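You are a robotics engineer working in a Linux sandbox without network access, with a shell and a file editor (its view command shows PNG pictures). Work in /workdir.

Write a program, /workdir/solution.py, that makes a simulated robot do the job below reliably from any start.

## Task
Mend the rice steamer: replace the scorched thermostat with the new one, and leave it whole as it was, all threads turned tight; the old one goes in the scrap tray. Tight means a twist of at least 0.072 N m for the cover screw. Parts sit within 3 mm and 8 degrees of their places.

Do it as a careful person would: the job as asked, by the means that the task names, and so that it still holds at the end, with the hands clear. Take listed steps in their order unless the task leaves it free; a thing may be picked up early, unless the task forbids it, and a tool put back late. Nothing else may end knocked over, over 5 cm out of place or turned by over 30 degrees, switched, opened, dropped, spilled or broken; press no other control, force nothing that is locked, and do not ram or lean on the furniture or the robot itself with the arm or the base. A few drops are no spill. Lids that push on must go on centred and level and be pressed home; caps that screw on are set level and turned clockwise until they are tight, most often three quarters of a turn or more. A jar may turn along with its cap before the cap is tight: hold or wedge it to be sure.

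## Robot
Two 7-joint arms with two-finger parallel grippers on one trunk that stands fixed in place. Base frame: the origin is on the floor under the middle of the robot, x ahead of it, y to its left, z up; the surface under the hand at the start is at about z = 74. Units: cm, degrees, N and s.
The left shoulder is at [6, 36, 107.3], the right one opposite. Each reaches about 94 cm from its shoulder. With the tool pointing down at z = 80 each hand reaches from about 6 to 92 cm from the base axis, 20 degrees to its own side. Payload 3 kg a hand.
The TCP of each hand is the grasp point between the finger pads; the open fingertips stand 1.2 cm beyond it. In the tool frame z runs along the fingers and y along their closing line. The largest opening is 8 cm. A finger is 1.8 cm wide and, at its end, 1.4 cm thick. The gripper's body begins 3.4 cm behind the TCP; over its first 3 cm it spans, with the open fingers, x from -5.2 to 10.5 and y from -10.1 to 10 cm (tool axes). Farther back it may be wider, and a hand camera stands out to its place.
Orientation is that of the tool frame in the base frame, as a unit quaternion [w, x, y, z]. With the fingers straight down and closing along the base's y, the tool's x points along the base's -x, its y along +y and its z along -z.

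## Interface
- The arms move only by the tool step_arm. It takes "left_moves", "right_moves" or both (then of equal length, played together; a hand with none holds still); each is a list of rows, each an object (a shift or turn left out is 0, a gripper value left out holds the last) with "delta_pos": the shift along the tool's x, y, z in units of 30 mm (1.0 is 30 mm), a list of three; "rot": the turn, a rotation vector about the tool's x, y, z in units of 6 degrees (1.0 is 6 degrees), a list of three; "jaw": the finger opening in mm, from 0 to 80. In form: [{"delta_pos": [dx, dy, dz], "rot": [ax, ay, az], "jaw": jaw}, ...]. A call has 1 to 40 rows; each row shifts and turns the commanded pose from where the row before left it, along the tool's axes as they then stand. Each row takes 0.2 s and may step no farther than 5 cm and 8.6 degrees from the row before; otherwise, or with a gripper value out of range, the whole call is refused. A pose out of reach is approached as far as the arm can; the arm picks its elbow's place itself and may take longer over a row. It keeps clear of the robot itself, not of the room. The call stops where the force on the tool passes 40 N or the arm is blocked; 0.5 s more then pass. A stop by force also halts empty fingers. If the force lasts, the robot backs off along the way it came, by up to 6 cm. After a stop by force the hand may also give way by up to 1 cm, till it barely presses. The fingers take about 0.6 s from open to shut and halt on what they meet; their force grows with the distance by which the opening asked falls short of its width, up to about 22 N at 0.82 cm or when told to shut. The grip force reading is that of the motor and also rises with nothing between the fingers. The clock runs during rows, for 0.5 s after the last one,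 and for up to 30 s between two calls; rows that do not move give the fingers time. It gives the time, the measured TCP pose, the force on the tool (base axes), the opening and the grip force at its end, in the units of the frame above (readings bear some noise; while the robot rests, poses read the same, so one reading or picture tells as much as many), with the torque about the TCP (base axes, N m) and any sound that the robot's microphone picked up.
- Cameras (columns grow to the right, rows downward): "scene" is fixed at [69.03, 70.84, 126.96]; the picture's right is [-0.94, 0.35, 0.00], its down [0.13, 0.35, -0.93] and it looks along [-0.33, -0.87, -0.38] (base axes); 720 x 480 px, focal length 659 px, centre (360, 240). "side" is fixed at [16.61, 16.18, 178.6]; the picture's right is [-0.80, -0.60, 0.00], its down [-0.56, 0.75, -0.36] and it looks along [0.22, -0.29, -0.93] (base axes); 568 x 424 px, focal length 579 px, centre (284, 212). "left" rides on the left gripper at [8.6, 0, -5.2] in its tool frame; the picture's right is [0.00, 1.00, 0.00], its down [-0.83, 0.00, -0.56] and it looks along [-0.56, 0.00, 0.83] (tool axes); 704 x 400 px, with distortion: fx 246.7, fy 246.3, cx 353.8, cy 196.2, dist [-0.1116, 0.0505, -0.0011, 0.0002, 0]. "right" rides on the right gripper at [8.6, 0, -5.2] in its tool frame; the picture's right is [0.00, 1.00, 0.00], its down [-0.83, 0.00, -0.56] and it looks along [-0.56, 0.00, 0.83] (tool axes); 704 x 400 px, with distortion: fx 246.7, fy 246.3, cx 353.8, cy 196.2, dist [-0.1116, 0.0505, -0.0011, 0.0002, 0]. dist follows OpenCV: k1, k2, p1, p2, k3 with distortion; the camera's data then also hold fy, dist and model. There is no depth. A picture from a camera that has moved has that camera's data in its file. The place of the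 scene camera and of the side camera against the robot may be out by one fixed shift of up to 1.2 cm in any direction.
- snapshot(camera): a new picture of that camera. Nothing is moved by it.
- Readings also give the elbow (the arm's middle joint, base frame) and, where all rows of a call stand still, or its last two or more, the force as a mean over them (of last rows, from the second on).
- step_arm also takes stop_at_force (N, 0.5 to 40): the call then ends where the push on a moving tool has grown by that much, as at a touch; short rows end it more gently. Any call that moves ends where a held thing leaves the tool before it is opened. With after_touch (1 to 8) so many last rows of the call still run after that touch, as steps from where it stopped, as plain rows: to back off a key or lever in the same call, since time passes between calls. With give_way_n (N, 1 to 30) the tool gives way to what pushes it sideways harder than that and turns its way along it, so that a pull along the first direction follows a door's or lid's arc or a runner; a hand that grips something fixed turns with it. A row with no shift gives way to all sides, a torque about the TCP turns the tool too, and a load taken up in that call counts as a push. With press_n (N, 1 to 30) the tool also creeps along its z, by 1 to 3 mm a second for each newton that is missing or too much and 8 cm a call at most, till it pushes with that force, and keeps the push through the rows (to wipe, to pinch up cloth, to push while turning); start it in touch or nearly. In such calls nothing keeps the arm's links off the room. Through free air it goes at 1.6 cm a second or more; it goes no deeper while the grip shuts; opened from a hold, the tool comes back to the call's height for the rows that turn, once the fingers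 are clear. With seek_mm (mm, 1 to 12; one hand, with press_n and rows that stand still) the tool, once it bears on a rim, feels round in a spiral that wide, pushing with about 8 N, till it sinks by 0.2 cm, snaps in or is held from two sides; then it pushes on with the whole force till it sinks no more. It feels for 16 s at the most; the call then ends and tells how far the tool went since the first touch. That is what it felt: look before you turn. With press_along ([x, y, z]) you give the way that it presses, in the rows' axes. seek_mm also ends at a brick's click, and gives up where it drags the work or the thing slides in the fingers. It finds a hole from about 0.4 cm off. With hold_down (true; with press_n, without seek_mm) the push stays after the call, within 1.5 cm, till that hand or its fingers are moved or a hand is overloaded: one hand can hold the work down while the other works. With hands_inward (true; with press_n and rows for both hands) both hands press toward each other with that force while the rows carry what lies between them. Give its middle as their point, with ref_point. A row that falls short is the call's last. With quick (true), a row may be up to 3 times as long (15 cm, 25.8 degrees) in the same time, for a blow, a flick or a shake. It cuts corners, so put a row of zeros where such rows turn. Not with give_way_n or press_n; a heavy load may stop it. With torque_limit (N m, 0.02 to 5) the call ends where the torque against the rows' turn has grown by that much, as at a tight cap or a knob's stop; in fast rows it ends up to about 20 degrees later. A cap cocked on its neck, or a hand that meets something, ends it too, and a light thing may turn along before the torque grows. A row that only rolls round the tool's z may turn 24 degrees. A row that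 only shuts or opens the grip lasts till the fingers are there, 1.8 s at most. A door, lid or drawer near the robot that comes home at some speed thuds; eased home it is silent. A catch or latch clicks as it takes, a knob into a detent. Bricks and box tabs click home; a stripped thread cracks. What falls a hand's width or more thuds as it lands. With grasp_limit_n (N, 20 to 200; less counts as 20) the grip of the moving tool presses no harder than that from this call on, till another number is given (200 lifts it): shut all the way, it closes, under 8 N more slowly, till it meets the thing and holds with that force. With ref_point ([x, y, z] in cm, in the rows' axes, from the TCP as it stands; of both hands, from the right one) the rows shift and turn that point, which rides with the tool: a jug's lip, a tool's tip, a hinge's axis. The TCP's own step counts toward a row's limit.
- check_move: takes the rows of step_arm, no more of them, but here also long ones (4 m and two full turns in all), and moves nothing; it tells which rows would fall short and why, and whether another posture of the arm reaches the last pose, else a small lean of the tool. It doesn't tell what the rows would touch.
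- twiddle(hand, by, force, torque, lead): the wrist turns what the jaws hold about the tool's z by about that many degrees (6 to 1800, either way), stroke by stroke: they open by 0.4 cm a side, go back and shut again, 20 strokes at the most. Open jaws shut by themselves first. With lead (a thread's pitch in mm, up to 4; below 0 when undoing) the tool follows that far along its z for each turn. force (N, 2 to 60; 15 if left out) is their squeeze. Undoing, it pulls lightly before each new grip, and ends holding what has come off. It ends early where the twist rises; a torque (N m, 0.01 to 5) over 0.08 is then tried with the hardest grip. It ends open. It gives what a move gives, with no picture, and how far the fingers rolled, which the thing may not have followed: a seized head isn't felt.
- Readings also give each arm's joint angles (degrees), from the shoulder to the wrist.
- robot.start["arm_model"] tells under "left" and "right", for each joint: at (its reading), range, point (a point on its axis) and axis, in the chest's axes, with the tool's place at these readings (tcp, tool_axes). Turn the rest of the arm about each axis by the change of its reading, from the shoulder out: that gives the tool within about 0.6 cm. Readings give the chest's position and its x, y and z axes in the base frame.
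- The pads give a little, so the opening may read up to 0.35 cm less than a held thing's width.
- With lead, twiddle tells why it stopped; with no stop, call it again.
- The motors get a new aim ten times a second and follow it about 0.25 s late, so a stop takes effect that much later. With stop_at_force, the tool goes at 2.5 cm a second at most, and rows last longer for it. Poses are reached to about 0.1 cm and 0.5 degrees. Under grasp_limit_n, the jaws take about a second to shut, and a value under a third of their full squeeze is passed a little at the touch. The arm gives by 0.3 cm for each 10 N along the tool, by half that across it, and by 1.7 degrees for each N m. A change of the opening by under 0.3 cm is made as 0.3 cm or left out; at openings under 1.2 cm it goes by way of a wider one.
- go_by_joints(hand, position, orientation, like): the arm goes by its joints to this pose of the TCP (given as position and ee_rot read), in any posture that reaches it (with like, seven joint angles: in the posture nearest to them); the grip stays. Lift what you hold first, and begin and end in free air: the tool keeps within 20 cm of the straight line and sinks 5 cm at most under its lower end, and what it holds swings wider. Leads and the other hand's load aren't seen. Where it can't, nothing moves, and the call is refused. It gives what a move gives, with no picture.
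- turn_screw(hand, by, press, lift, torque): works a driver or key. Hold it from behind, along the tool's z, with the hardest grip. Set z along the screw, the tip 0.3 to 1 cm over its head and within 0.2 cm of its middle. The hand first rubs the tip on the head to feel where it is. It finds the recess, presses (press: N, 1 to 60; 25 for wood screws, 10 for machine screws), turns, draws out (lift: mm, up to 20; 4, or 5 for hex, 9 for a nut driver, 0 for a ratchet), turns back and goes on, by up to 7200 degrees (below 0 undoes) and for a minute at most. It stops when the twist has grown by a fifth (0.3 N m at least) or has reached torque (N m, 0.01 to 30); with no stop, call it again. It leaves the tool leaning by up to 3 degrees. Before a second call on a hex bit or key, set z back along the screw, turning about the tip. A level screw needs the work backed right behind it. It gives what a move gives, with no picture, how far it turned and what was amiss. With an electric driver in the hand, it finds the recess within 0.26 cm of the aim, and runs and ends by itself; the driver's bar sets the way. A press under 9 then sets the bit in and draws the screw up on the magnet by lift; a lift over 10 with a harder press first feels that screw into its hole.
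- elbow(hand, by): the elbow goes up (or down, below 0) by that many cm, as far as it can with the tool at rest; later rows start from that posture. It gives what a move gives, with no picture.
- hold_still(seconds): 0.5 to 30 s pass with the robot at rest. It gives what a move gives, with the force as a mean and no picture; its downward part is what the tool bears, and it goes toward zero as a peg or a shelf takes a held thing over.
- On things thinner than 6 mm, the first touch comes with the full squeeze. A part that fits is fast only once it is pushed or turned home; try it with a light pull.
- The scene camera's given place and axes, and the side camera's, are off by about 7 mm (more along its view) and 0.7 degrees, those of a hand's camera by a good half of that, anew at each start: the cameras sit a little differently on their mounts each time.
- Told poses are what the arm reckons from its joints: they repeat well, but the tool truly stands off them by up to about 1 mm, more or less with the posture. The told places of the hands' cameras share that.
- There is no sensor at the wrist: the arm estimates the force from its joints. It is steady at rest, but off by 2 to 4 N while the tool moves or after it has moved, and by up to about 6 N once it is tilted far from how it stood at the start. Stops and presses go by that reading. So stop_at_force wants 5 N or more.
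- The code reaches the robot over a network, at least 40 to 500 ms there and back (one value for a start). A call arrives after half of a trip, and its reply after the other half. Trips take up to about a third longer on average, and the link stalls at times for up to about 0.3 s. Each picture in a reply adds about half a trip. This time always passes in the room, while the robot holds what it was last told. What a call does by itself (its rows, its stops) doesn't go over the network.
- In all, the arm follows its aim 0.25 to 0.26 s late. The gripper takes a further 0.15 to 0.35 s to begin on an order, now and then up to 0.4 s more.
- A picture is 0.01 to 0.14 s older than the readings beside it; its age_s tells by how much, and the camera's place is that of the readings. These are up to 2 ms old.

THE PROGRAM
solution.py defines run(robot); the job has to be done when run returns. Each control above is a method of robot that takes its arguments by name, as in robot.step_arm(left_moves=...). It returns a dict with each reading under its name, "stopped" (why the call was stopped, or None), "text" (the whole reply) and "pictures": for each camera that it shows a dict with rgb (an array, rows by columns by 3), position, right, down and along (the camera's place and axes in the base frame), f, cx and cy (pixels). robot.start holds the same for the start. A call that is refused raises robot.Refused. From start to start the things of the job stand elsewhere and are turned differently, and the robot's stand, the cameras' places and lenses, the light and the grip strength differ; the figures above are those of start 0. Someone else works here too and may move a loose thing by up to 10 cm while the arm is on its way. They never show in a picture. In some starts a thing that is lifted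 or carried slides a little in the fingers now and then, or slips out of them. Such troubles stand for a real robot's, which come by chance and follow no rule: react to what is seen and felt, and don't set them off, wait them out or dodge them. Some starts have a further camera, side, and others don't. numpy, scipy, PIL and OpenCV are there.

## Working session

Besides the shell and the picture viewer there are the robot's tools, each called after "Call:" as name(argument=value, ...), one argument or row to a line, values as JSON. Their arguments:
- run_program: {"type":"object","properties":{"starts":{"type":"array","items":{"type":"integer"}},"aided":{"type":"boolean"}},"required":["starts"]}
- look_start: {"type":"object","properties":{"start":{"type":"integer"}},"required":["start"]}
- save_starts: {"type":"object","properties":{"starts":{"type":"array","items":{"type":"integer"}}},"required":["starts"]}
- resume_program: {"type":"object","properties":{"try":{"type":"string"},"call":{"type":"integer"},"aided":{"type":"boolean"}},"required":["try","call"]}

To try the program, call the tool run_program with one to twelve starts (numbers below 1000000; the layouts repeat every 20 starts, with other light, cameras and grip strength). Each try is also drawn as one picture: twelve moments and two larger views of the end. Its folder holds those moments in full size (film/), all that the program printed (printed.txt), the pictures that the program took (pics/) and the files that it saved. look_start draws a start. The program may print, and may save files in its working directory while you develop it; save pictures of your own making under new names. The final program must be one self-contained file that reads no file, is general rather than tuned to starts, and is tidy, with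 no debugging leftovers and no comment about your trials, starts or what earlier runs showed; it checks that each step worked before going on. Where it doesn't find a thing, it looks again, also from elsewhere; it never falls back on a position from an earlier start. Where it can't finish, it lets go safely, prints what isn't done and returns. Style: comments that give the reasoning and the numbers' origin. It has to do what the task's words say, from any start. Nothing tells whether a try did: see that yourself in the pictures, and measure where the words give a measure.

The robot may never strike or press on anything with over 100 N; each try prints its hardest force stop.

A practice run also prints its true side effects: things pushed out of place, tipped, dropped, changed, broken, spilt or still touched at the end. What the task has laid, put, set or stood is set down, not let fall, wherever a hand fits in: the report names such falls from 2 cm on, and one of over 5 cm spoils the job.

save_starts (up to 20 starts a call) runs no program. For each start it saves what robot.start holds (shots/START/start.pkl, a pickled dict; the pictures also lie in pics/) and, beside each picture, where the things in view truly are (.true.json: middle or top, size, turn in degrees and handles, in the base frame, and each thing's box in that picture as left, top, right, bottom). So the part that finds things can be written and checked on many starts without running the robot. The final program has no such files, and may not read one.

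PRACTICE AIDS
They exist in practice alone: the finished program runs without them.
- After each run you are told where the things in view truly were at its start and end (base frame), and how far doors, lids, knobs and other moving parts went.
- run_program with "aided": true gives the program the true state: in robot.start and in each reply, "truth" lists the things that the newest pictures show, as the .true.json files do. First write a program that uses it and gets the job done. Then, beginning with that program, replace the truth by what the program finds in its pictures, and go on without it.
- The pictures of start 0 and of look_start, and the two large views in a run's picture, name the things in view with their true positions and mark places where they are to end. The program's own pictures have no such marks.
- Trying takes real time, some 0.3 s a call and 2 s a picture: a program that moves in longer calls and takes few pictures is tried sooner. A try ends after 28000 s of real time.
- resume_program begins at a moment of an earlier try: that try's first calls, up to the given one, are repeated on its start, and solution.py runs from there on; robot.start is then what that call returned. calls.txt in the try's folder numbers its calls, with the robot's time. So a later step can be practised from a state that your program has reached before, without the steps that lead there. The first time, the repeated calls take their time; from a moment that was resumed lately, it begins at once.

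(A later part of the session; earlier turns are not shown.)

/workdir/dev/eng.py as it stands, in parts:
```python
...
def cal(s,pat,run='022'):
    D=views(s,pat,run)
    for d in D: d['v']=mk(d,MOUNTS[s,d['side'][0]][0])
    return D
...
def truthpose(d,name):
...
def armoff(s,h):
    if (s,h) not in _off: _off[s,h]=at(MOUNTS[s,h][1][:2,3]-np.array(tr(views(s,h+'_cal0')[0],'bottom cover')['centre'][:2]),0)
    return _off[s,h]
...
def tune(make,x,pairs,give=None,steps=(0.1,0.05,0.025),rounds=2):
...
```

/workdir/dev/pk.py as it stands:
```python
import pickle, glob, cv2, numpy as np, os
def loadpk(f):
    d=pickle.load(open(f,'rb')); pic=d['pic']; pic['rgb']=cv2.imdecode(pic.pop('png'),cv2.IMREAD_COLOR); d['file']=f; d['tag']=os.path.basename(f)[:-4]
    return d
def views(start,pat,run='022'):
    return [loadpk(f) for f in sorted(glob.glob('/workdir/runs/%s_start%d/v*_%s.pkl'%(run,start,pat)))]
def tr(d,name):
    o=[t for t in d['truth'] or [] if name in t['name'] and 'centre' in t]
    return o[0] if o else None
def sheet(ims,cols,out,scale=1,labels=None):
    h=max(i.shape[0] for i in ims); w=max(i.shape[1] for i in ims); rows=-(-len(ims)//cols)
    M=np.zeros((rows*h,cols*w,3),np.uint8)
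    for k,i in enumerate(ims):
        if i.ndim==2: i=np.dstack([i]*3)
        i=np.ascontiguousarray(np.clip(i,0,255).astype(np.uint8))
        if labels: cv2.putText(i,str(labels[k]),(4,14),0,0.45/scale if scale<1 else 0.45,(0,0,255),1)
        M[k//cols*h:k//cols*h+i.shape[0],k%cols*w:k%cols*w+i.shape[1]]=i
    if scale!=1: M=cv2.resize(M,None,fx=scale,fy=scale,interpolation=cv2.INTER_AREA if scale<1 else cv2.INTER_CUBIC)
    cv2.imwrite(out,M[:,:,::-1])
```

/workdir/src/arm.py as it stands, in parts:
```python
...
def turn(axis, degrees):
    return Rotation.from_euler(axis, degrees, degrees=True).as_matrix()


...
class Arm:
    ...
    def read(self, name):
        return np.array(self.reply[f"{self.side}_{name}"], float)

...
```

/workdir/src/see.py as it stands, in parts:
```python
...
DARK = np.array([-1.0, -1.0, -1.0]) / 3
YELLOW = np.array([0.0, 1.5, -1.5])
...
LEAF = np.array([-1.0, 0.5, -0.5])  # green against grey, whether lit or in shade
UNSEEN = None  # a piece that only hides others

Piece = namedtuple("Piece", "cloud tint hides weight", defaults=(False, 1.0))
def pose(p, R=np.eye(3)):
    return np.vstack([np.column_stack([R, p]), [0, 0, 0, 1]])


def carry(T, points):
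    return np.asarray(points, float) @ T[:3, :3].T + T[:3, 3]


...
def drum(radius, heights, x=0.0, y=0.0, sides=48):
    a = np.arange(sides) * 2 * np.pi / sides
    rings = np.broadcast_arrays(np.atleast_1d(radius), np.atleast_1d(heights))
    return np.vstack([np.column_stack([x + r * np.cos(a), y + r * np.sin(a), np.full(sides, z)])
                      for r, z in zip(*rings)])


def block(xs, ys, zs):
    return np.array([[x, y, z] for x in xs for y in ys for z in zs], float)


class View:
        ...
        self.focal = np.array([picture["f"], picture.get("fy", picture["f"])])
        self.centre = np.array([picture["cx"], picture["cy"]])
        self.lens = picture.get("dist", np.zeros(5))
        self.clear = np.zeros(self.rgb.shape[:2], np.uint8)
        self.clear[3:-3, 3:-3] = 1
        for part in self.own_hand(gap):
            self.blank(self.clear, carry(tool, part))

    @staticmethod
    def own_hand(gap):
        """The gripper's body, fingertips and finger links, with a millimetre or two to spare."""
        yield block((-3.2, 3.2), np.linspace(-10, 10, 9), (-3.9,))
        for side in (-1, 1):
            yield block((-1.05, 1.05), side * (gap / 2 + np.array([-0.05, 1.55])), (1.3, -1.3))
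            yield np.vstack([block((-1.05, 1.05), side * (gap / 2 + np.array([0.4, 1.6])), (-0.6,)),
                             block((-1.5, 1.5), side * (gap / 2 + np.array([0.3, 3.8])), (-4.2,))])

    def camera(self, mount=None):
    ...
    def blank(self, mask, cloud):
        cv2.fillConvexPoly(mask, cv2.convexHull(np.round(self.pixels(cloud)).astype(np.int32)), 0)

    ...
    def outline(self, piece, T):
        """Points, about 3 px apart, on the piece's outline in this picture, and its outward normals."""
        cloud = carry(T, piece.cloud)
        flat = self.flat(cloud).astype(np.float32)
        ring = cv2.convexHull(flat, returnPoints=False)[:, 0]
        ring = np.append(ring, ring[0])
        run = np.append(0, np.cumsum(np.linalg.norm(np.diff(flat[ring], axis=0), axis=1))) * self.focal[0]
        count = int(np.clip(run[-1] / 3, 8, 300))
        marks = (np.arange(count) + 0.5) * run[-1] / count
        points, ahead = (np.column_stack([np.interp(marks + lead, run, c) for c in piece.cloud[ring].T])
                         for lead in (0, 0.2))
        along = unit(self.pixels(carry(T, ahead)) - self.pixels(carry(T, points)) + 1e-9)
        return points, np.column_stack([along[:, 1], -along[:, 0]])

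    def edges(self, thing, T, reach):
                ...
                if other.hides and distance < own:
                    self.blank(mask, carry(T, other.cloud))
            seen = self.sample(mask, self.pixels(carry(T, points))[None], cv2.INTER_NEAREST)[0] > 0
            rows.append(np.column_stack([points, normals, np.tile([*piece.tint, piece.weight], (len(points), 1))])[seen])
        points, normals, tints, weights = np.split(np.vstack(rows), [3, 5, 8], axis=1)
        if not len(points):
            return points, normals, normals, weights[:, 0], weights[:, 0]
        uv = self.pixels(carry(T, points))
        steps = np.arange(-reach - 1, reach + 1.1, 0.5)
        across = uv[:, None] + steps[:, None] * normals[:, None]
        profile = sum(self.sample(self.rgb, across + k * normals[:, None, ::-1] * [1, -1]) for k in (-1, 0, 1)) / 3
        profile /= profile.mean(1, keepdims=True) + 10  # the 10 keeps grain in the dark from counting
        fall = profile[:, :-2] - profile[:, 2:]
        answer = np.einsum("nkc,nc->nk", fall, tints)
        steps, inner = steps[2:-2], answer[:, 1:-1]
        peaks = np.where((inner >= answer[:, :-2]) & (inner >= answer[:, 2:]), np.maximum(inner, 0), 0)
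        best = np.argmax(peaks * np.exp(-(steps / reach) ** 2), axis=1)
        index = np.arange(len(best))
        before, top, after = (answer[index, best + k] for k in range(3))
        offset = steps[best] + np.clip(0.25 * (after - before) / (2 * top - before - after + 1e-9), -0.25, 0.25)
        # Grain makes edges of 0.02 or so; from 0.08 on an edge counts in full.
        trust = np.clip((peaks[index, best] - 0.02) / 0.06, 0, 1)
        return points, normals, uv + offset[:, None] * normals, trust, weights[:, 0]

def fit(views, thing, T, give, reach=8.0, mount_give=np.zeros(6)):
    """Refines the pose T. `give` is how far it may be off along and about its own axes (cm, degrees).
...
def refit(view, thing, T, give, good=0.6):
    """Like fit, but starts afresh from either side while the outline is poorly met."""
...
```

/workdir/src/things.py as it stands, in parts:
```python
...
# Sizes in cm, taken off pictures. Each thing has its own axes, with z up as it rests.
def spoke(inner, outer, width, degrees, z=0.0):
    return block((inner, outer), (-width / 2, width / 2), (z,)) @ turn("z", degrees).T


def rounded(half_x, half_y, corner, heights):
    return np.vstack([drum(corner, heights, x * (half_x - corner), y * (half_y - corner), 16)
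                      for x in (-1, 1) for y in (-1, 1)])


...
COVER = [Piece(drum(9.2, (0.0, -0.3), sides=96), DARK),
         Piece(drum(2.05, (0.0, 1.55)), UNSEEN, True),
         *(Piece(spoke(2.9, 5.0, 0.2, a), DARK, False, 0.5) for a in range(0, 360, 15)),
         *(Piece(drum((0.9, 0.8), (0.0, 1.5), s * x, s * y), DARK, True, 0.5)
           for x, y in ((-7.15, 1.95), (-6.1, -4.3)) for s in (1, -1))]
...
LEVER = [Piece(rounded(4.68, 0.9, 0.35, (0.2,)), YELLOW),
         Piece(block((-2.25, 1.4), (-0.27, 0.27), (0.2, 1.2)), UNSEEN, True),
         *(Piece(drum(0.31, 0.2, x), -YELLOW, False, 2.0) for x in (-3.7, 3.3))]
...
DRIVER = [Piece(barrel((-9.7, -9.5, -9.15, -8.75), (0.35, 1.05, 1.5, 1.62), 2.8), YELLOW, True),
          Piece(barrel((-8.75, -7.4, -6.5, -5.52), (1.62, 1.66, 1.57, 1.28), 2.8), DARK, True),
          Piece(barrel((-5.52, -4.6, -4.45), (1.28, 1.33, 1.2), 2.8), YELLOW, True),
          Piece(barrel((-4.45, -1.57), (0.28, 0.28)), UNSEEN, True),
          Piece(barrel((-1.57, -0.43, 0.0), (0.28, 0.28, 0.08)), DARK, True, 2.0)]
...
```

View /workdir/pics/a.png

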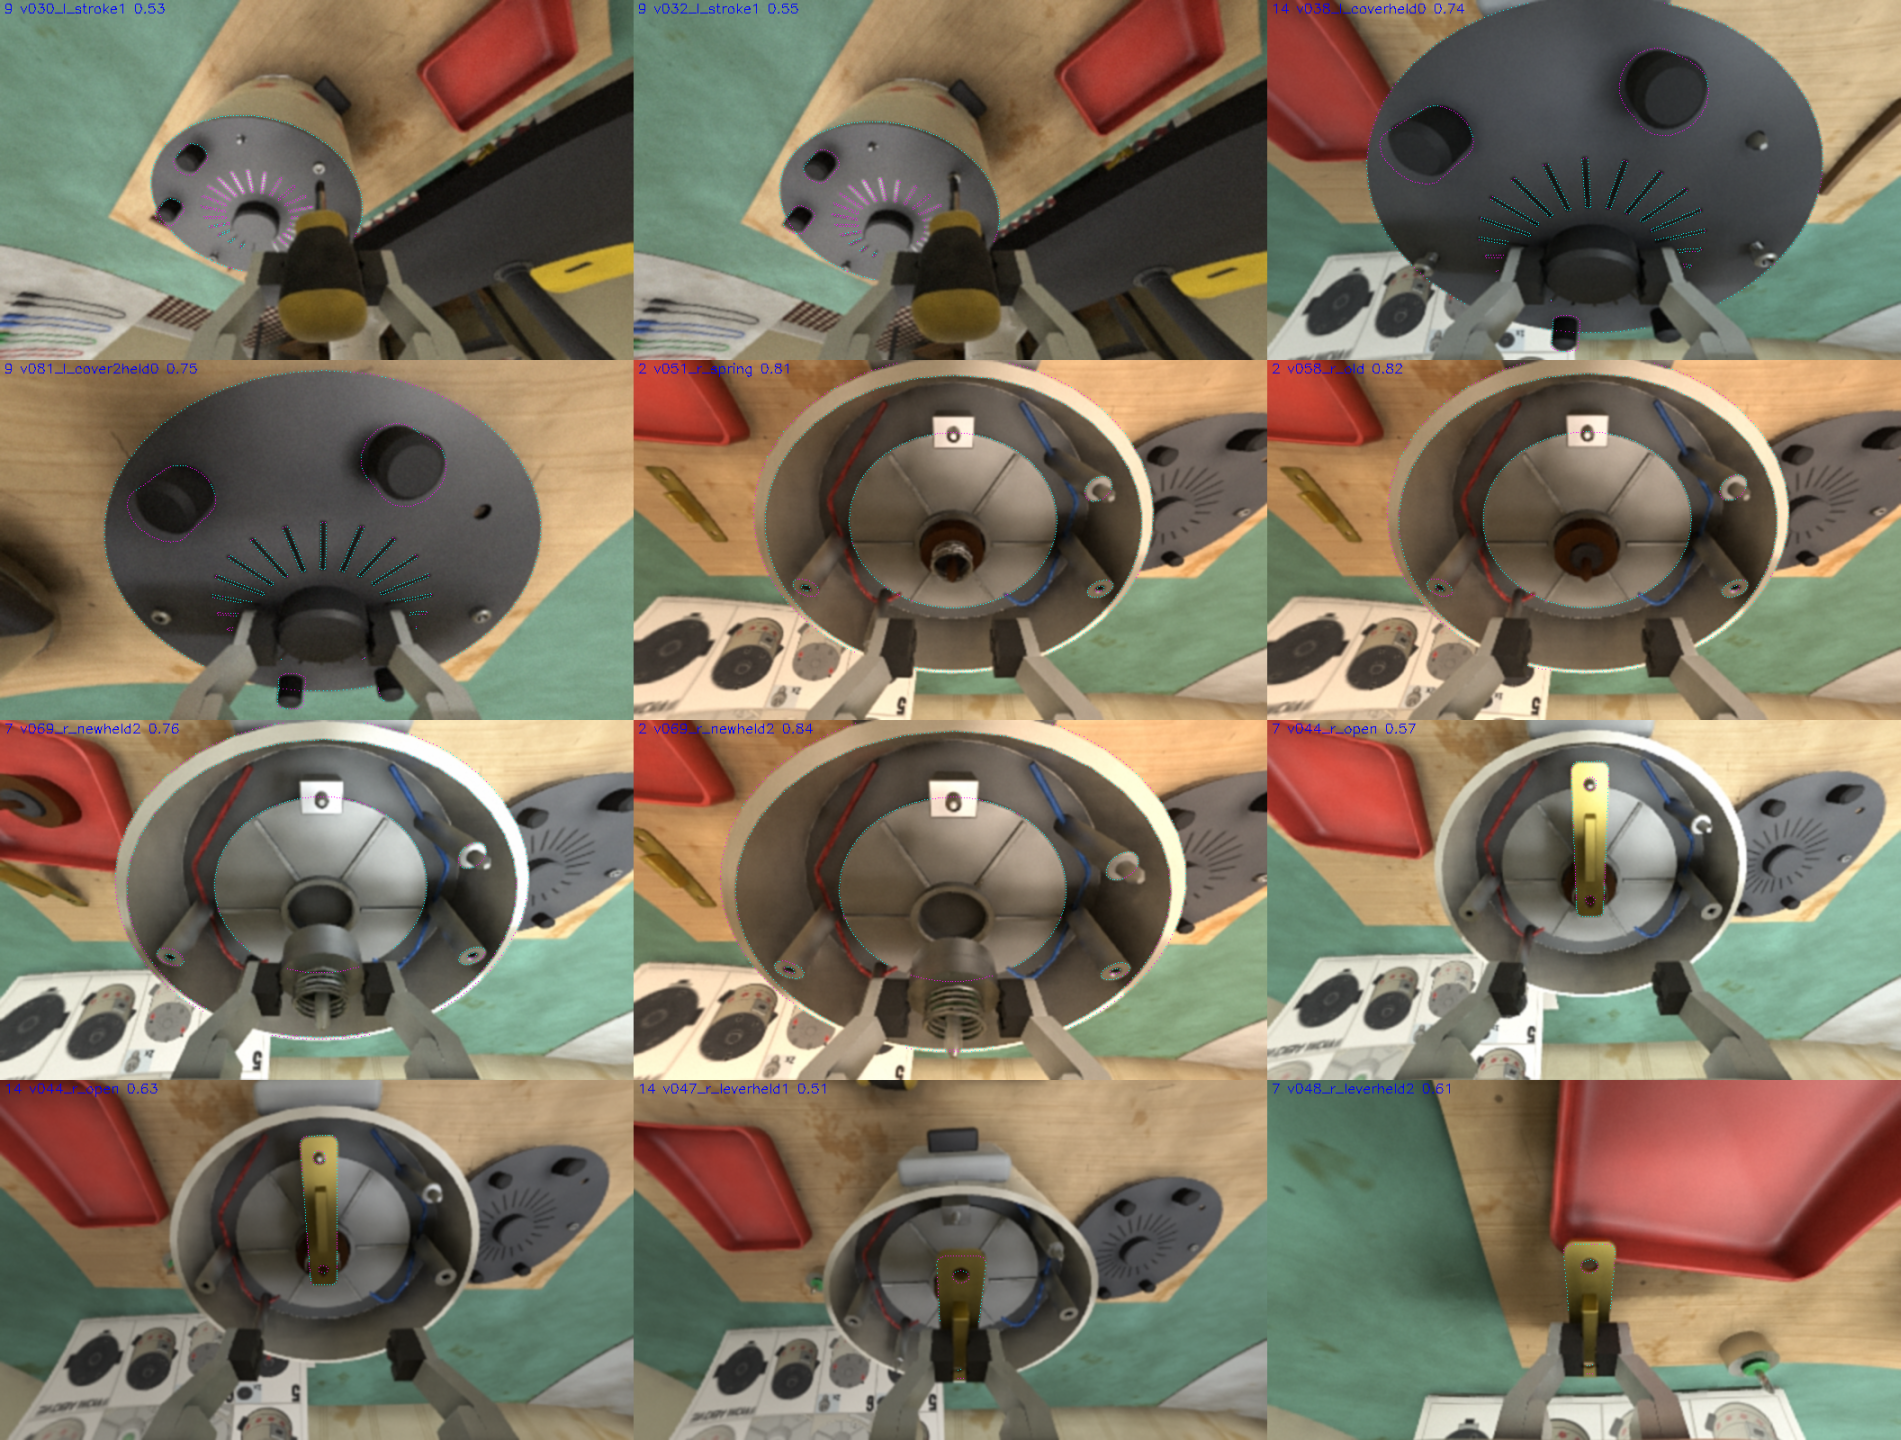

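```bash
cd /workdir && python3 - <<'E'
s=open('src/see.py').read()
s=s.replace("UNSEEN = None ","STREAK = np.zeros(3)  # a thin line, dark in some lights and glinting in others\nUNSEEN = None ")
a=s.index("        steps = np.arange(-reach - 1"); b=s.index("        peaks = np.where(")
s=s[:a]+'''        steps = np.arange(-np.ceil(reach) - 3, np.ceil(reach) + 3.1, 0.5)
        across = uv[:, None] + steps[:, None] * normals[:, None]
        profile = sum(self.sample(self.rgb, across + k * normals[:, None, ::-1] * [1, -1]) for k in (-1, 0, 1)) / 3
        profile /= profile.mean(1, keepdims=True) + 10  # the 10 keeps grain in the dark from counting
        fall = np.einsum("nkc,nc->nk", profile[:, 4:-6] - profile[:, 6:-4], tints)
        ridge = np.abs((profile[:, :-10] + profile[:, 10:]) / 2 - profile[:, 5:-5]).mean(2)
        answer = np.where(tints.any(1, keepdims=True), fall, ridge)
        steps, inner = steps[6:-6], answer[:, 1:-1]
'''+s[b:]
s=s.replace('''    @staticmethod
    def sample(''','''    def hide(self, thing, T):
        """Leaves out the part of the picture that a held thing fills."""
        for piece in thing:
            self.blank(self.clear, carry(T, piece.cloud))
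        self.clear = cv2.erode(self.clear, np.ones((5, 5), np.uint8))

    @staticmethod
    def sample(''')
s=s.replace('''        ring = np.append(ring, ring[0])
''','''        ring = np.append(ring, ring[0]) if len(ring) > 2 else ring
''')
open('src/see.py','w').write(s)
s=open('src/things.py').read()
s=s.replace('''def spoke(inner, outer, width, degrees, z=0.0):
    return block((inner, outer), (-width / 2, width / 2), (z,)) @ turn("z", degrees).T


''','').replace("Piece(spoke(2.9, 5.0, 0.2, a), DARK, False, 0.5)",'Piece(block((3.0, 4.9), (0.0,), (0.0,)) @ turn("z", a), STREAK)')
open('src/things.py','w').write(s)
E
cd dev && time python3 - <<'E'
from eng import *
S=(2,5,7,9,14,18)
pp=[]
for s in S[:3]:
    for d in cal(s,'l_cal[034]')+cal(s,'l_coverheld1'):
        T=truthpose(d,'bottom cover'); pp.append((d['v'],fit([d['v']],COVER[:-4],T,[.5,.5,.5,1,1,2])[0]))
mk1=lambda x:[Piece(drum((x[0],x[1]),(0,x[2]),s*a,s*b),DARK,True) for a,b in (x[3:5],x[5:7]) for s in (1,-1)]
print(tune(mk1,[.9,.8,1.5,-7.15,1.95,-6.1,-4.3],pp)[:2])
pp=[]
for s in S:
    for d in cal(s,'r_lever')+cal(s,'r_leverheld0')+cal(s,'r_lever2')[-1:]+cal(s,'r_leverplaced')+cal(s,'r_lever2held0'):
        T=truthpose(d,'lever'); T[:3,3]+=armoff(s,'r'); T=fit([d['v']],LEVER,T,[0,.3,0,0,0,2])[0]; pp.append((d['v'],T))
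mk2=lambda x:[Piece(rounded(x[0],x[1],x[2],(0,x[3]))+[x[7],0,0],YELLOW),LEVER[1],Piece(drum(x[4],x[8],x[5]),-YELLOW,False,2.),Piece(drum(x[4],x[8],x[6]),-YELLOW,False,2.)]
print(tune(mk2,[4.68,.9,.35,.2,.31,-3.7,3.3,0,.1],pp)[:2])
for s in S:
    print(s)
    H=pose([0,0,7.4],np.column_stack([[0,0,1],[0,1,0],[-1,0,0]]))
    for d in cal(s,'l_tip*')[:2]+cal(s,'l_stroke?')[:6:2]+cal(s,'l_done?')[:2]:
        tool=pose(d['p'],d['R']); T,q=refit(d['v'],DRIVER,tool@H,[.4,.4,.4,4,4,3],0.6); h=np.linalg.inv(tool)@T
        print('   ',d['tag'][7:],h[:3,3],np.degrees(h[:2,0]).round(1),round(q,2),end='')
    print()
E
```

```text
(array([ 0.8 ,  0.78,  1.32, -7.2 ,  2.02, -6.22, -4.2 ]), np.float64(0.8385585659914412))
(array([ 4.71,  0.9 ,  0.4 ,  0.23,  0.26, -3.68,  3.3 ,  0.  ,  0.1 ]), np.float64(0.6554888071744164))
2
    tip [-0.28  0.13  7.5 ] [-0.2  1.3] 0.8    tiptouch [-0.32  0.12  7.49] [-0.1  1.2] 0.85    stroke0 [-0.25  0.05  7.5 ] [-0.1  0.9] 0.77    stroke0 [-0.21 -0.06  7.45] [ 0.4 -0. ] 0.71    stroke1 [-0.23 -0.07  7.48] [0.9 0.1] 0.8    done0 [-0.27 -0.05  7.41] [-0.1 -0.1] 0.81    done1 [-0.22 -0.06  7.34] [-0.1 -0.1] 0.81
5
    tip [0.11 0.12 7.68] [1.6 1.5] 0.77    tiptouch [0.13 0.15 7.72] [1.5 1.5] 0.82    stroke0 [0.08 0.17 7.73] [2.  1.1] 0.79    stroke0 [-0.11  0.03  7.66] [0.8 0.2] 0.79    stroke1 [-0.07 -0.05  7.53] [-1.   0.1] 0.81    done0 [-0.04  0.04  7.57] [-0.4  0.2] 0.78    done1 [-0.08 -0.03  7.47] [-1.1 -0.3] 0.8
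7
    tip [ 0.03 -0.11  7.66] [ 1.8 -0.5] 0.82    tiptouch [-0.09 -0.08  7.63] [ 1.4 -0.3] 0.83    stroke0 [ 0.1  -0.12  7.7 ] [ 2.3 -0.6] 0.79    stroke0 [ 0.11 -0.08  7.69] [ 2.1 -0.4] 0.85    stroke1 [ 0.04 -0.07  7.69] [ 1.6 -0.1] 0.82    done0 [-0.04 -0.11  7.54] [ 0.7 -0.5] 0.82    done1 [-0.07 -0.04  7.59] [ 0.9 -0.1] 0.84
9
    tip [-0.01 -0.13  7.76] [ 1.4 -0.3] 0.78    tiptouch [ 0.03 -0.13  7.71] [ 1.4 -0.4] 0.77    stroke0 [ 0.03 -0.02  7.63] [-0.1 -0.3] 0.61    stroke0 [ 0.05 -0.04  7.74] [ 1.6 -0.5] 0.76    stroke1 [ 0.05 -0.02  7.7 ] [ 1.4 -0.4] 0.75    done0 [-0.02 -0.09  7.61] [ 0.5 -0.4] 0.82    done1 [-0.11 -0.07  7.63] [ 0.3 -0.1] 0.76
14
    tip [ 0.03 -0.03  7.58] [1.4 0.5] 0.82    tiptouch [-0.02  0.06  7.61] [1.3 0.6] 0.82    stroke0 [-0.04  0.05  7.65] [1.9 0.3] 0.79    stroke0 [0.01 0.07 7.59] [2.  0.1] 0.81    stroke1 [-0.01  0.04  7.59] [1.8 0.3] 0.81    done0 [-0.01 -0.    7.58] [1.4 0. ] 0.81    done1 [-0.31 -0.07  7.03] [-1.8 -0.3] 0.27
18
    tip [-0.23  0.02  7.63] [-0.2  0.9] 0.77    tiptouch [-0.28  0.02  7.66] [-0.4  0.8] 0.78    stroke0 [-0.01  0.12  7.61] [1.3 0.6] 0.75    stroke0 [-0.    0.06  7.57] [1.  0.2] 0.73    stroke1 [ 0.05 -0.01  7.47] [0.6 0.3] 0.79    done0 [-0.04 -0.03  7.69] [1.6 0.3] 0.76    done1 [ 0.01 -0.04  7.5 ] [1. 0.] 0.74
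real	0m15.539s
user	0m15.156s
sys	0m0.306s
```

```bash
cd /workdir && ls && ls src dev && cat src/arm.py && cat src/see.py
```

```text
dev
pics
runs
shots
solution.py
src
start0
dev:
brief.py
calall.py
cam.py
crop.py
eng.py
lib0.py
mont.py
mounts.pkl
pk.py
skel.py
t1.py
t_fine.py
t_over.py

src:
arm.py
see.py
things.py
from collections import namedtuple

import cv2
import numpy as np
from scipy.optimize import least_squares
from scipy.spatial.transform import Rotation

UP = np.array([0.0, 0.0, 1.0])
DOWN = np.diag([-1.0, 1.0, -1.0])


class Trouble(Exception):
    """A step that did not work and could not be made good."""


def turn(axis, degrees):
    return Rotation.from_euler(axis, degrees, degrees=True).as_matrix()


def unit(v):
    return v / np.linalg.norm(v, axis=-1, keepdims=True)


def wrap(degrees):
    return (degrees + 180.0) % 360.0 - 180.0


def heading(v):
    return np.degrees(np.arctan2(v[1], v[0]))


def at(p, z):
    return np.array([p[0], p[1], z])


def down(yaw):
    return turn("z", yaw) @ DOWN


def rotvec(R):
    return Rotation.from_matrix(R).as_rotvec(degrees=True)


def rotmat(v):
    return Rotation.from_rotvec(v, degrees=True).as_matrix()


class Arm:
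    def __init__(self, robot, side):
        self.robot, self.side = robot, side
        self.reply = robot.start
        model = robot.start["arm_model"][side]
        self.wrist_range = np.array(model["range"][6], float) + [12, -12]
        self.wrist_sense = np.sign(np.dot(model["axis"][6], model["tool_axes"][2]))
        self.shoulder = np.array(model["point"][0][:2])

    def read(self, name):
        return np.array(self.reply[f"{self.side}_{name}"], float)

    @property
    def p(self):
        return self.read("position")

    @property
    def R(self):
        return Rotation.from_quat(np.roll(self.read("ee_rot"), -1)).as_matrix()

    @property
    def yaw(self):
        return heading(-self.R[:, 0])

    @property
    def gap(self):
        return float(self.read("opening"))

    def roll_room(self, target=None):
        """How far the wrist can roll about the tool's z, as (least, most) degrees."""
        room = np.sort((self.wrist_range - self.read("joint angles")[6]) * self.wrist_sense)
        if target is not None:
            room -= heading(target[:2] - self.shoulder) - heading(self.p[:2] - self.shoulder)
        return room

    def play(self, rows, **options):
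        for i in range(0, len(rows), 40):
            self.reply = self.robot.step_arm(**{self.side + "_moves": rows[i:i + 40]}, **options)
            if self.reply["stopped"]:
                break
        return self.reply["stopped"]

    @staticmethod
    def roll_rows(angle, pace=22.0):
        n = int(np.ceil(abs(angle) / pace))
        return [{"rot": [0, 0, angle / n / 6]} for _ in range(n)]

    @staticmethod
    def line_rows(p0, R0, p1, R1, pace):
        spin = rotvec(R0.T @ R1)
        n = int(max(np.linalg.norm(p1 - p0) / pace, np.linalg.norm(spin) / 8.0)) + 1
        return [{"delta_pos": ((R0 @ rotmat(spin * k / n)).T @ (p1 - p0) / n / 3).tolist(),
                 "rot": (spin / n / 6).tolist()} for k in range(n)]

    def move(self, p, R=None, jaw=None, pace=4.0, **options):
        rows = self.line_rows(self.p, self.R, np.array(p, float), self.R if R is None else R, pace)
        if jaw is not None:
            rows[0]["jaw"] = 10.0 * jaw
        return self.play(rows, **options)

    def settle(self, p, R, tries=2):
        for _ in range(tries):
            if np.linalg.norm(self.p - p) < 0.04 and np.linalg.norm(rotvec(self.R.T @ R)) < 0.35:
                break
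            self.move(p, R)

    def travel(self, p, R, jaw=None, height=97.0):
        p0, R0, p = self.p, self.R, np.array(p, float)
        rel = R0.T @ R
        roll = np.degrees(np.arctan2(rel[1, 0] - rel[0, 1], rel[0, 0] + rel[1, 1]))
        least, most = self.roll_room(p)
        roll = min((roll, roll - 360, roll + 360), key=lambda r: max(least - r, r - most, 0) + abs(r) / 1e3)
        if abs(roll) < 20 and np.linalg.norm((p - p0)[:2]) < 2.0:
            height = min(p0[2], p[2])
        p1, p2 = at(p0, max(p0[2], height)), at(p, max(p[2], height))
        rows = self.line_rows(p0, R0, p1, R0, 4.0) if p1[2] > p0[2] else []
        if abs(roll) >= 20:
            rows += self.roll_rows(roll)
            R0 = R0 @ turn("z", roll)
        rows += self.line_rows(p1, R0, p2, R, 4.0)
        if p2[2] > p[2]:
            rows += self.line_rows(p2, R, p, R, 4.0)
        if jaw is not None:
            rows[0]["jaw"] = 10.0 * jaw
        return self.play(rows)

    def grip(self, width):
        self.play([{"jaw": 10.0 * width}, {}])
        return self.gap

    def touch(self, z, R=None, force=5.0):
        return self.move(at(self.p, z), R, pace=0.2, stop_at_force=force)


# ---------------------------------------------------------------- seeing
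# A thing is a list of convex pieces. Each piece is a cloud of points and a tint: the way in
# which its colour differs from what surrounds it. A pose is found by pulling the pieces'
# outlines onto edges of that tint. Tints are ratios of colours, so light and cast drop out.
DARK = np.array([-1.0, -1.0, -1.0]) / 3
YELLOW = np.array([0.0, 1.5, -1.5])
GREEN = np.array([-1.0, 1.0, 0.0])
LEAF = np.array([-1.0, 0.5, -0.5])  # green against grey, whether lit or in shade
STREAK = np.zeros(3)  # a thin line, dark in some lights and glinting in others
UNSEEN = None  # a piece that only hides others

Piece = namedtuple("Piece", "cloud tint hides weight", defaults=(False, 1.0))


def pose(p, R=np.eye(3)):
    return np.vstack([np.column_stack([R, p]), [0, 0, 0, 1]])


def carry(T, points):
    return np.asarray(points, float) @ T[:3, :3].T + T[:3, 3]


def nudge(d):
    return pose(d[:3], rotmat(d[3:]))


def drum(radius, heights, x=0.0, y=0.0, sides=48):
    a = np.arange(sides) * 2 * np.pi / sides
    rings = np.broadcast_arrays(np.atleast_1d(radius), np.atleast_1d(heights))
    return np.vstack([np.column_stack([x + r * np.cos(a), y + r * np.sin(a), np.full(sides, z)])
                      for r, z in zip(*rings)])


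def block(xs, ys, zs):
    return np.array([[x, y, z] for x in xs for y in ys for z in zs], float)


class View:
    """A hand camera's picture. `mount` is the shift and turn (tool axes) from the camera's
    told place to its true one."""

    def __init__(self, picture, tool, gap, mount):
        self.rgb = cv2.GaussianBlur(picture["rgb"].astype(np.float32), (0, 0), 0.7)
        self.tool, self.mount = tool, mount
        axes = np.column_stack([picture[k] for k in ("right", "down", "along")])
        self.seat = np.linalg.inv(tool) @ pose(picture["position"], axes)
        self.focal = np.array([picture["f"], picture.get("fy", picture["f"])])
        self.centre = np.array([picture["cx"], picture["cy"]])
        self.lens = picture.get("dist", np.zeros(5))
        self.clear = np.zeros(self.rgb.shape[:2], np.uint8)
        self.clear[3:-3, 3:-3] = 1
        for part in self.own_hand(gap):
            self.blank(self.clear, carry(tool, part))

    @staticmethod
    def own_hand(gap):
        """The gripper's body, fingertips and finger links, with a millimetre or two to spare."""
        yield block((-3.2, 3.2), np.linspace(-10, 10, 9), (-3.9,))
        for side in (-1, 1):
            yield block((-1.05, 1.05), side * (gap / 2 + np.array([-0.05, 1.55])), (1.3, -1.3))
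            yield np.vstack([block((-1.05, 1.05), side * (gap / 2 + np.array([0.4, 1.6])), (-0.6,)),
                             block((-1.5, 1.5), side * (gap / 2 + np.array([0.3, 3.8])), (-4.2,))])

    def camera(self, mount=None):
        mount = self.mount if mount is None else mount
        return self.tool @ pose(self.seat[:3, 3] + mount[:3], rotmat(mount[3:]) @ self.seat[:3, :3])

    def flat(self, points, mount=None):
        """Where the points would lie in a picture without distortion, at unit focal length."""
        local = carry(np.linalg.inv(self.camera(mount)), points)
        return local[..., :2] / np.maximum(local[..., 2:], 0.1)

    def pixels(self, points, mount=None):
        x, y = np.moveaxis(np.clip(self.flat(points, mount), -5, 5), -1, 0)
        k1, k2, p1, p2, k3 = self.lens
        r2 = x * x + y * y
        swell = 1 + r2 * (k1 + r2 * (k2 + r2 * k3))
        bent = [x * swell + 2 * p1 * x * y + p2 * (r2 + 2 * x * x),
                y * swell + 2 * p2 * x * y + p1 * (r2 + 2 * y * y)]
        return self.centre + self.focal * np.stack(bent, -1)

    def blank(self, mask, cloud):
        cv2.fillConvexPoly(mask, cv2.convexHull(np.round(self.pixels(cloud)).astype(np.int32)), 0)

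    def hide(self, thing, T):
        """Leaves out the part of the picture that a held thing fills."""
        for piece in thing:
            self.blank(self.clear, carry(T, piece.cloud))
        self.clear = cv2.erode(self.clear, np.ones((5, 5), np.uint8))

    @staticmethod
    def sample(image, uv, mode=cv2.INTER_LINEAR):
        uv = np.clip(uv, -9, 9999).astype(np.float32)
        return cv2.remap(image, uv[..., 0], uv[..., 1], mode)

    def from_above(self, middle, half, cell):
        """The level square round `middle` as a map (rows along y): colours, and where it is in view."""
        steps = np.arange(-half, half + cell / 2, cell)
        grid = middle + np.stack([*np.meshgrid(steps, steps), np.zeros((len(steps),) * 2)], -1)
        uv = self.pixels(grid)
        return grid, self.sample(self.rgb, uv), self.sample(self.clear, uv, cv2.INTER_NEAREST) > 0

    def outline(self, piece, T):
        """Points, about 3 px apart, on the piece's outline in this picture, and its outward normals."""
        cloud = carry(T, piece.cloud)
        flat = self.flat(cloud).astype(np.float32)
        ring = cv2.convexHull(flat, returnPoints=False)[:, 0]
        ring = np.append(ring, ring[0]) if len(ring) > 2 else ring
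        run = np.append(0, np.cumsum(np.linalg.norm(np.diff(flat[ring], axis=0), axis=1))) * self.focal[0]
        count = int(np.clip(run[-1] / 3, 8, 300))
        marks = (np.arange(count) + 0.5) * run[-1] / count
        points, ahead = (np.column_stack([np.interp(marks + lead, run, c) for c in piece.cloud[ring].T])
                         for lead in (0, 0.2))
        along = unit(self.pixels(carry(T, ahead)) - self.pixels(carry(T, points)) + 1e-9)
        return points, np.column_stack([along[:, 1], -along[:, 0]])

    def edges(self, thing, T, reach):
        """For each outline point in view: the best edge within `reach` px along its normal."""
        eye = self.camera()[:3, 3]
        far = [np.linalg.norm(carry(T, piece.cloud.mean(0)) - eye) for piece in thing]
        rows = []
        for piece, own in zip(thing, far):
            if piece.tint is UNSEEN:
                continue
            points, normals = self.outline(piece, T)
            mask = self.clear.copy()
            for other, distance in zip(thing, far):
                if other.hides and distance < own:
                    self.blank(mask, carry(T, other.cloud))
            seen = self.sample(mask, self.pixels(carry(T, points))[None], cv2.INTER_NEAREST)[0] > 0
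            rows.append(np.column_stack([points, normals, np.tile([*piece.tint, piece.weight], (len(points), 1))])[seen])
        points, normals, tints, weights = np.split(np.vstack(rows), [3, 5, 8], axis=1)
        if not len(points):
            return points, normals, normals, weights[:, 0], weights[:, 0]
        uv = self.pixels(carry(T, points))
        steps = np.arange(-np.ceil(reach) - 3, np.ceil(reach) + 3.1, 0.5)
        across = uv[:, None] + steps[:, None] * normals[:, None]
        profile = sum(self.sample(self.rgb, across + k * normals[:, None, ::-1] * [1, -1]) for k in (-1, 0, 1)) / 3
        profile /= profile.mean(1, keepdims=True) + 10  # the 10 keeps grain in the dark from counting
        fall = np.einsum("nkc,nc->nk", profile[:, 4:-6] - profile[:, 6:-4], tints)
        ridge = np.abs((profile[:, :-10] + profile[:, 10:]) / 2 - profile[:, 5:-5]).mean(2)
        answer = np.where(tints.any(1, keepdims=True), fall, ridge)
        steps, inner = steps[6:-6], answer[:, 1:-1]
        peaks = np.where((inner >= answer[:, :-2]) & (inner >= answer[:, 2:]), np.maximum(inner, 0), 0)
        best = np.argmax(peaks * np.exp(-(steps / reach) ** 2), axis=1)
        index = np.arange(len(best))
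        before, top, after = (answer[index, best + k] for k in range(3))
        offset = steps[best] + np.clip(0.25 * (after - before) / (2 * top - before - after + 1e-9), -0.25, 0.25)
        # Grain makes edges of 0.02 or so; from 0.08 on an edge counts in full.
        trust = np.clip((peaks[index, best] - 0.02) / 0.06, 0, 1)
        return points, normals, uv + offset[:, None] * normals, trust, weights[:, 0]


def fit(views, thing, T, give, reach=8.0, mount_give=np.zeros(6)):
    """Refines the pose T. `give` is how far it may be off along and about its own axes (cm, degrees).
    Returns the pose, the share of the outline that lies on edges, and the camera mount."""
    give, mount = np.append(give, mount_give).astype(float), views[0].mount
    free = give > 0
    x = np.zeros(free.sum())

    def state(x):
        d = np.zeros(12)
        d[free] = x * give[free]
        return T @ nudge(d[:6]), mount + d[6:]

    def misses(x):
        now, seat = state(x)
        return np.concatenate([np.sum((view.pixels(carry(now, points), seat) - uv) * normals, axis=1)
                               for view, (points, normals, uv, _, _) in zip(views, found)])

    for span in np.geomspace(reach, 2.0, 6):
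        found = [view.edges(thing, state(x)[0], span) for view in views]
        trust, weight = (np.concatenate([f[k] for f in found]) for k in (3, 4))
        if len(trust) < 12:
            return T, 0.0, mount
        for _ in range(3):
            miss = misses(x)
            slope = np.column_stack([(misses(x + 0.01 * e) - miss) / 0.01 for e in np.eye(len(x))])
            pull = slope.T * trust * weight / (1 + (3 * miss / span) ** 2)
            x = x - np.linalg.solve(pull @ slope + np.eye(len(x)), pull @ miss + x)
        for view in views:
            view.mount = state(x)[1]
    now, mount = state(x)
    # What is hidden doesn't count against a pose, unless that is over half of the outline.
    whole = sum(len(view.outline(piece, now)[0]) * piece.weight
                for view in views for piece in thing if piece.tint is not UNSEEN)
    return now, np.sum(weight * trust * (np.abs(misses(x)) < 1.2)) / max(weight.sum(), whole / 2), mount


def search(view, thing, T, radius, yaws, count=4):
    """Rough poses within `radius` of T, best first. A sketch of the thing, as the camera would
    see it at each yaw, is laid over a map of the picture's local contrasts."""
    cloud = np.vstack([piece.cloud for piece in thing]) @ T[:3, :3].T
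    size = np.linalg.norm(cloud[:, :2], axis=1).max() + 2.5
    cell, level = max(0.12, size / 50), np.median(cloud[:, 2])
    n, m = int(size / cell), int(radius / cell)
    middle = T[:3, 3] + level * UP
    grid, colours, seen = view.from_above(middle, (n + m) * cell, cell)

    logs, known = np.log(colours + 10), seen[..., None].astype(np.float32)
    logs -= 0.7 * logs.mean(2, keepdims=True)  # shade changes brightness far more than hue
    around = cv2.GaussianBlur(np.dstack([logs * known, known]), (0, 0), 0.9 / cell)
    field = (logs - around[..., :3] / (around[..., 3:] + 1e-6)) * known
    sight = middle - view.camera()[:3, 3]
    scores = []
    for yaw in yaws:
        sketch = np.zeros((2 * n + 1, 2 * n + 1, 3), np.float32)
        for piece in thing:
            if piece.tint is not UNSEEN:
                points = piece.cloud @ (turn("z", yaw) @ T[:3, :3]).T - level * UP
                shadow = (points - points[:, 2:] * sight / sight[2])[:, :2] / cell + n
                hull = cv2.convexHull(np.round(8 * shadow).astype(np.int32))
                sketch += cv2.fillConvexPoly(np.zeros_like(sketch), hull, piece.tint.tolist(), shift=3)
        near = cv2.GaussianBlur(np.abs(sketch).sum(2), (0, 0), 0.5 / cell)
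        clutter = cv2.matchTemplate((field ** 2).sum(2), near / near.sum(), cv2.TM_CCORR)
        scores.append(cv2.matchTemplate(field, sketch, cv2.TM_CCORR) / np.sqrt(clutter + 0.003))
    scores, away = np.array(scores), grid[n:-n, n:-n] - middle
    scores[:, np.linalg.norm(away, axis=2) > radius] = -np.inf
    poses = []
    for _ in range(count):
        k, i, j = np.unravel_index(np.argmax(scores), scores.shape)
        poses.append(pose(T[:3, 3] + away[i, j], turn("z", yaws[k]) @ T[:3, :3]))
        alike = np.abs(wrap(np.array(yaws) - yaws[k])) < 25
        scores[alike[:, None, None] & (np.linalg.norm(away - away[i, j], axis=2) < 1.5)] = -np.inf
    return poses


def refit(view, thing, T, give, good=0.6):
    """Like fit, but starts afresh from either side while the outline is poorly met."""
    give = np.array(give, float)
    best = fit([view], thing, T, give)
    for d in [s * g for g in np.diag(give)[give > 0] for s in (0.7, -0.7)]:
        if best[1] >= good:
            break
        best = max(best, fit([view], thing, T @ nudge(d), give), key=lambda result: result[1])
    return best[:2]
```

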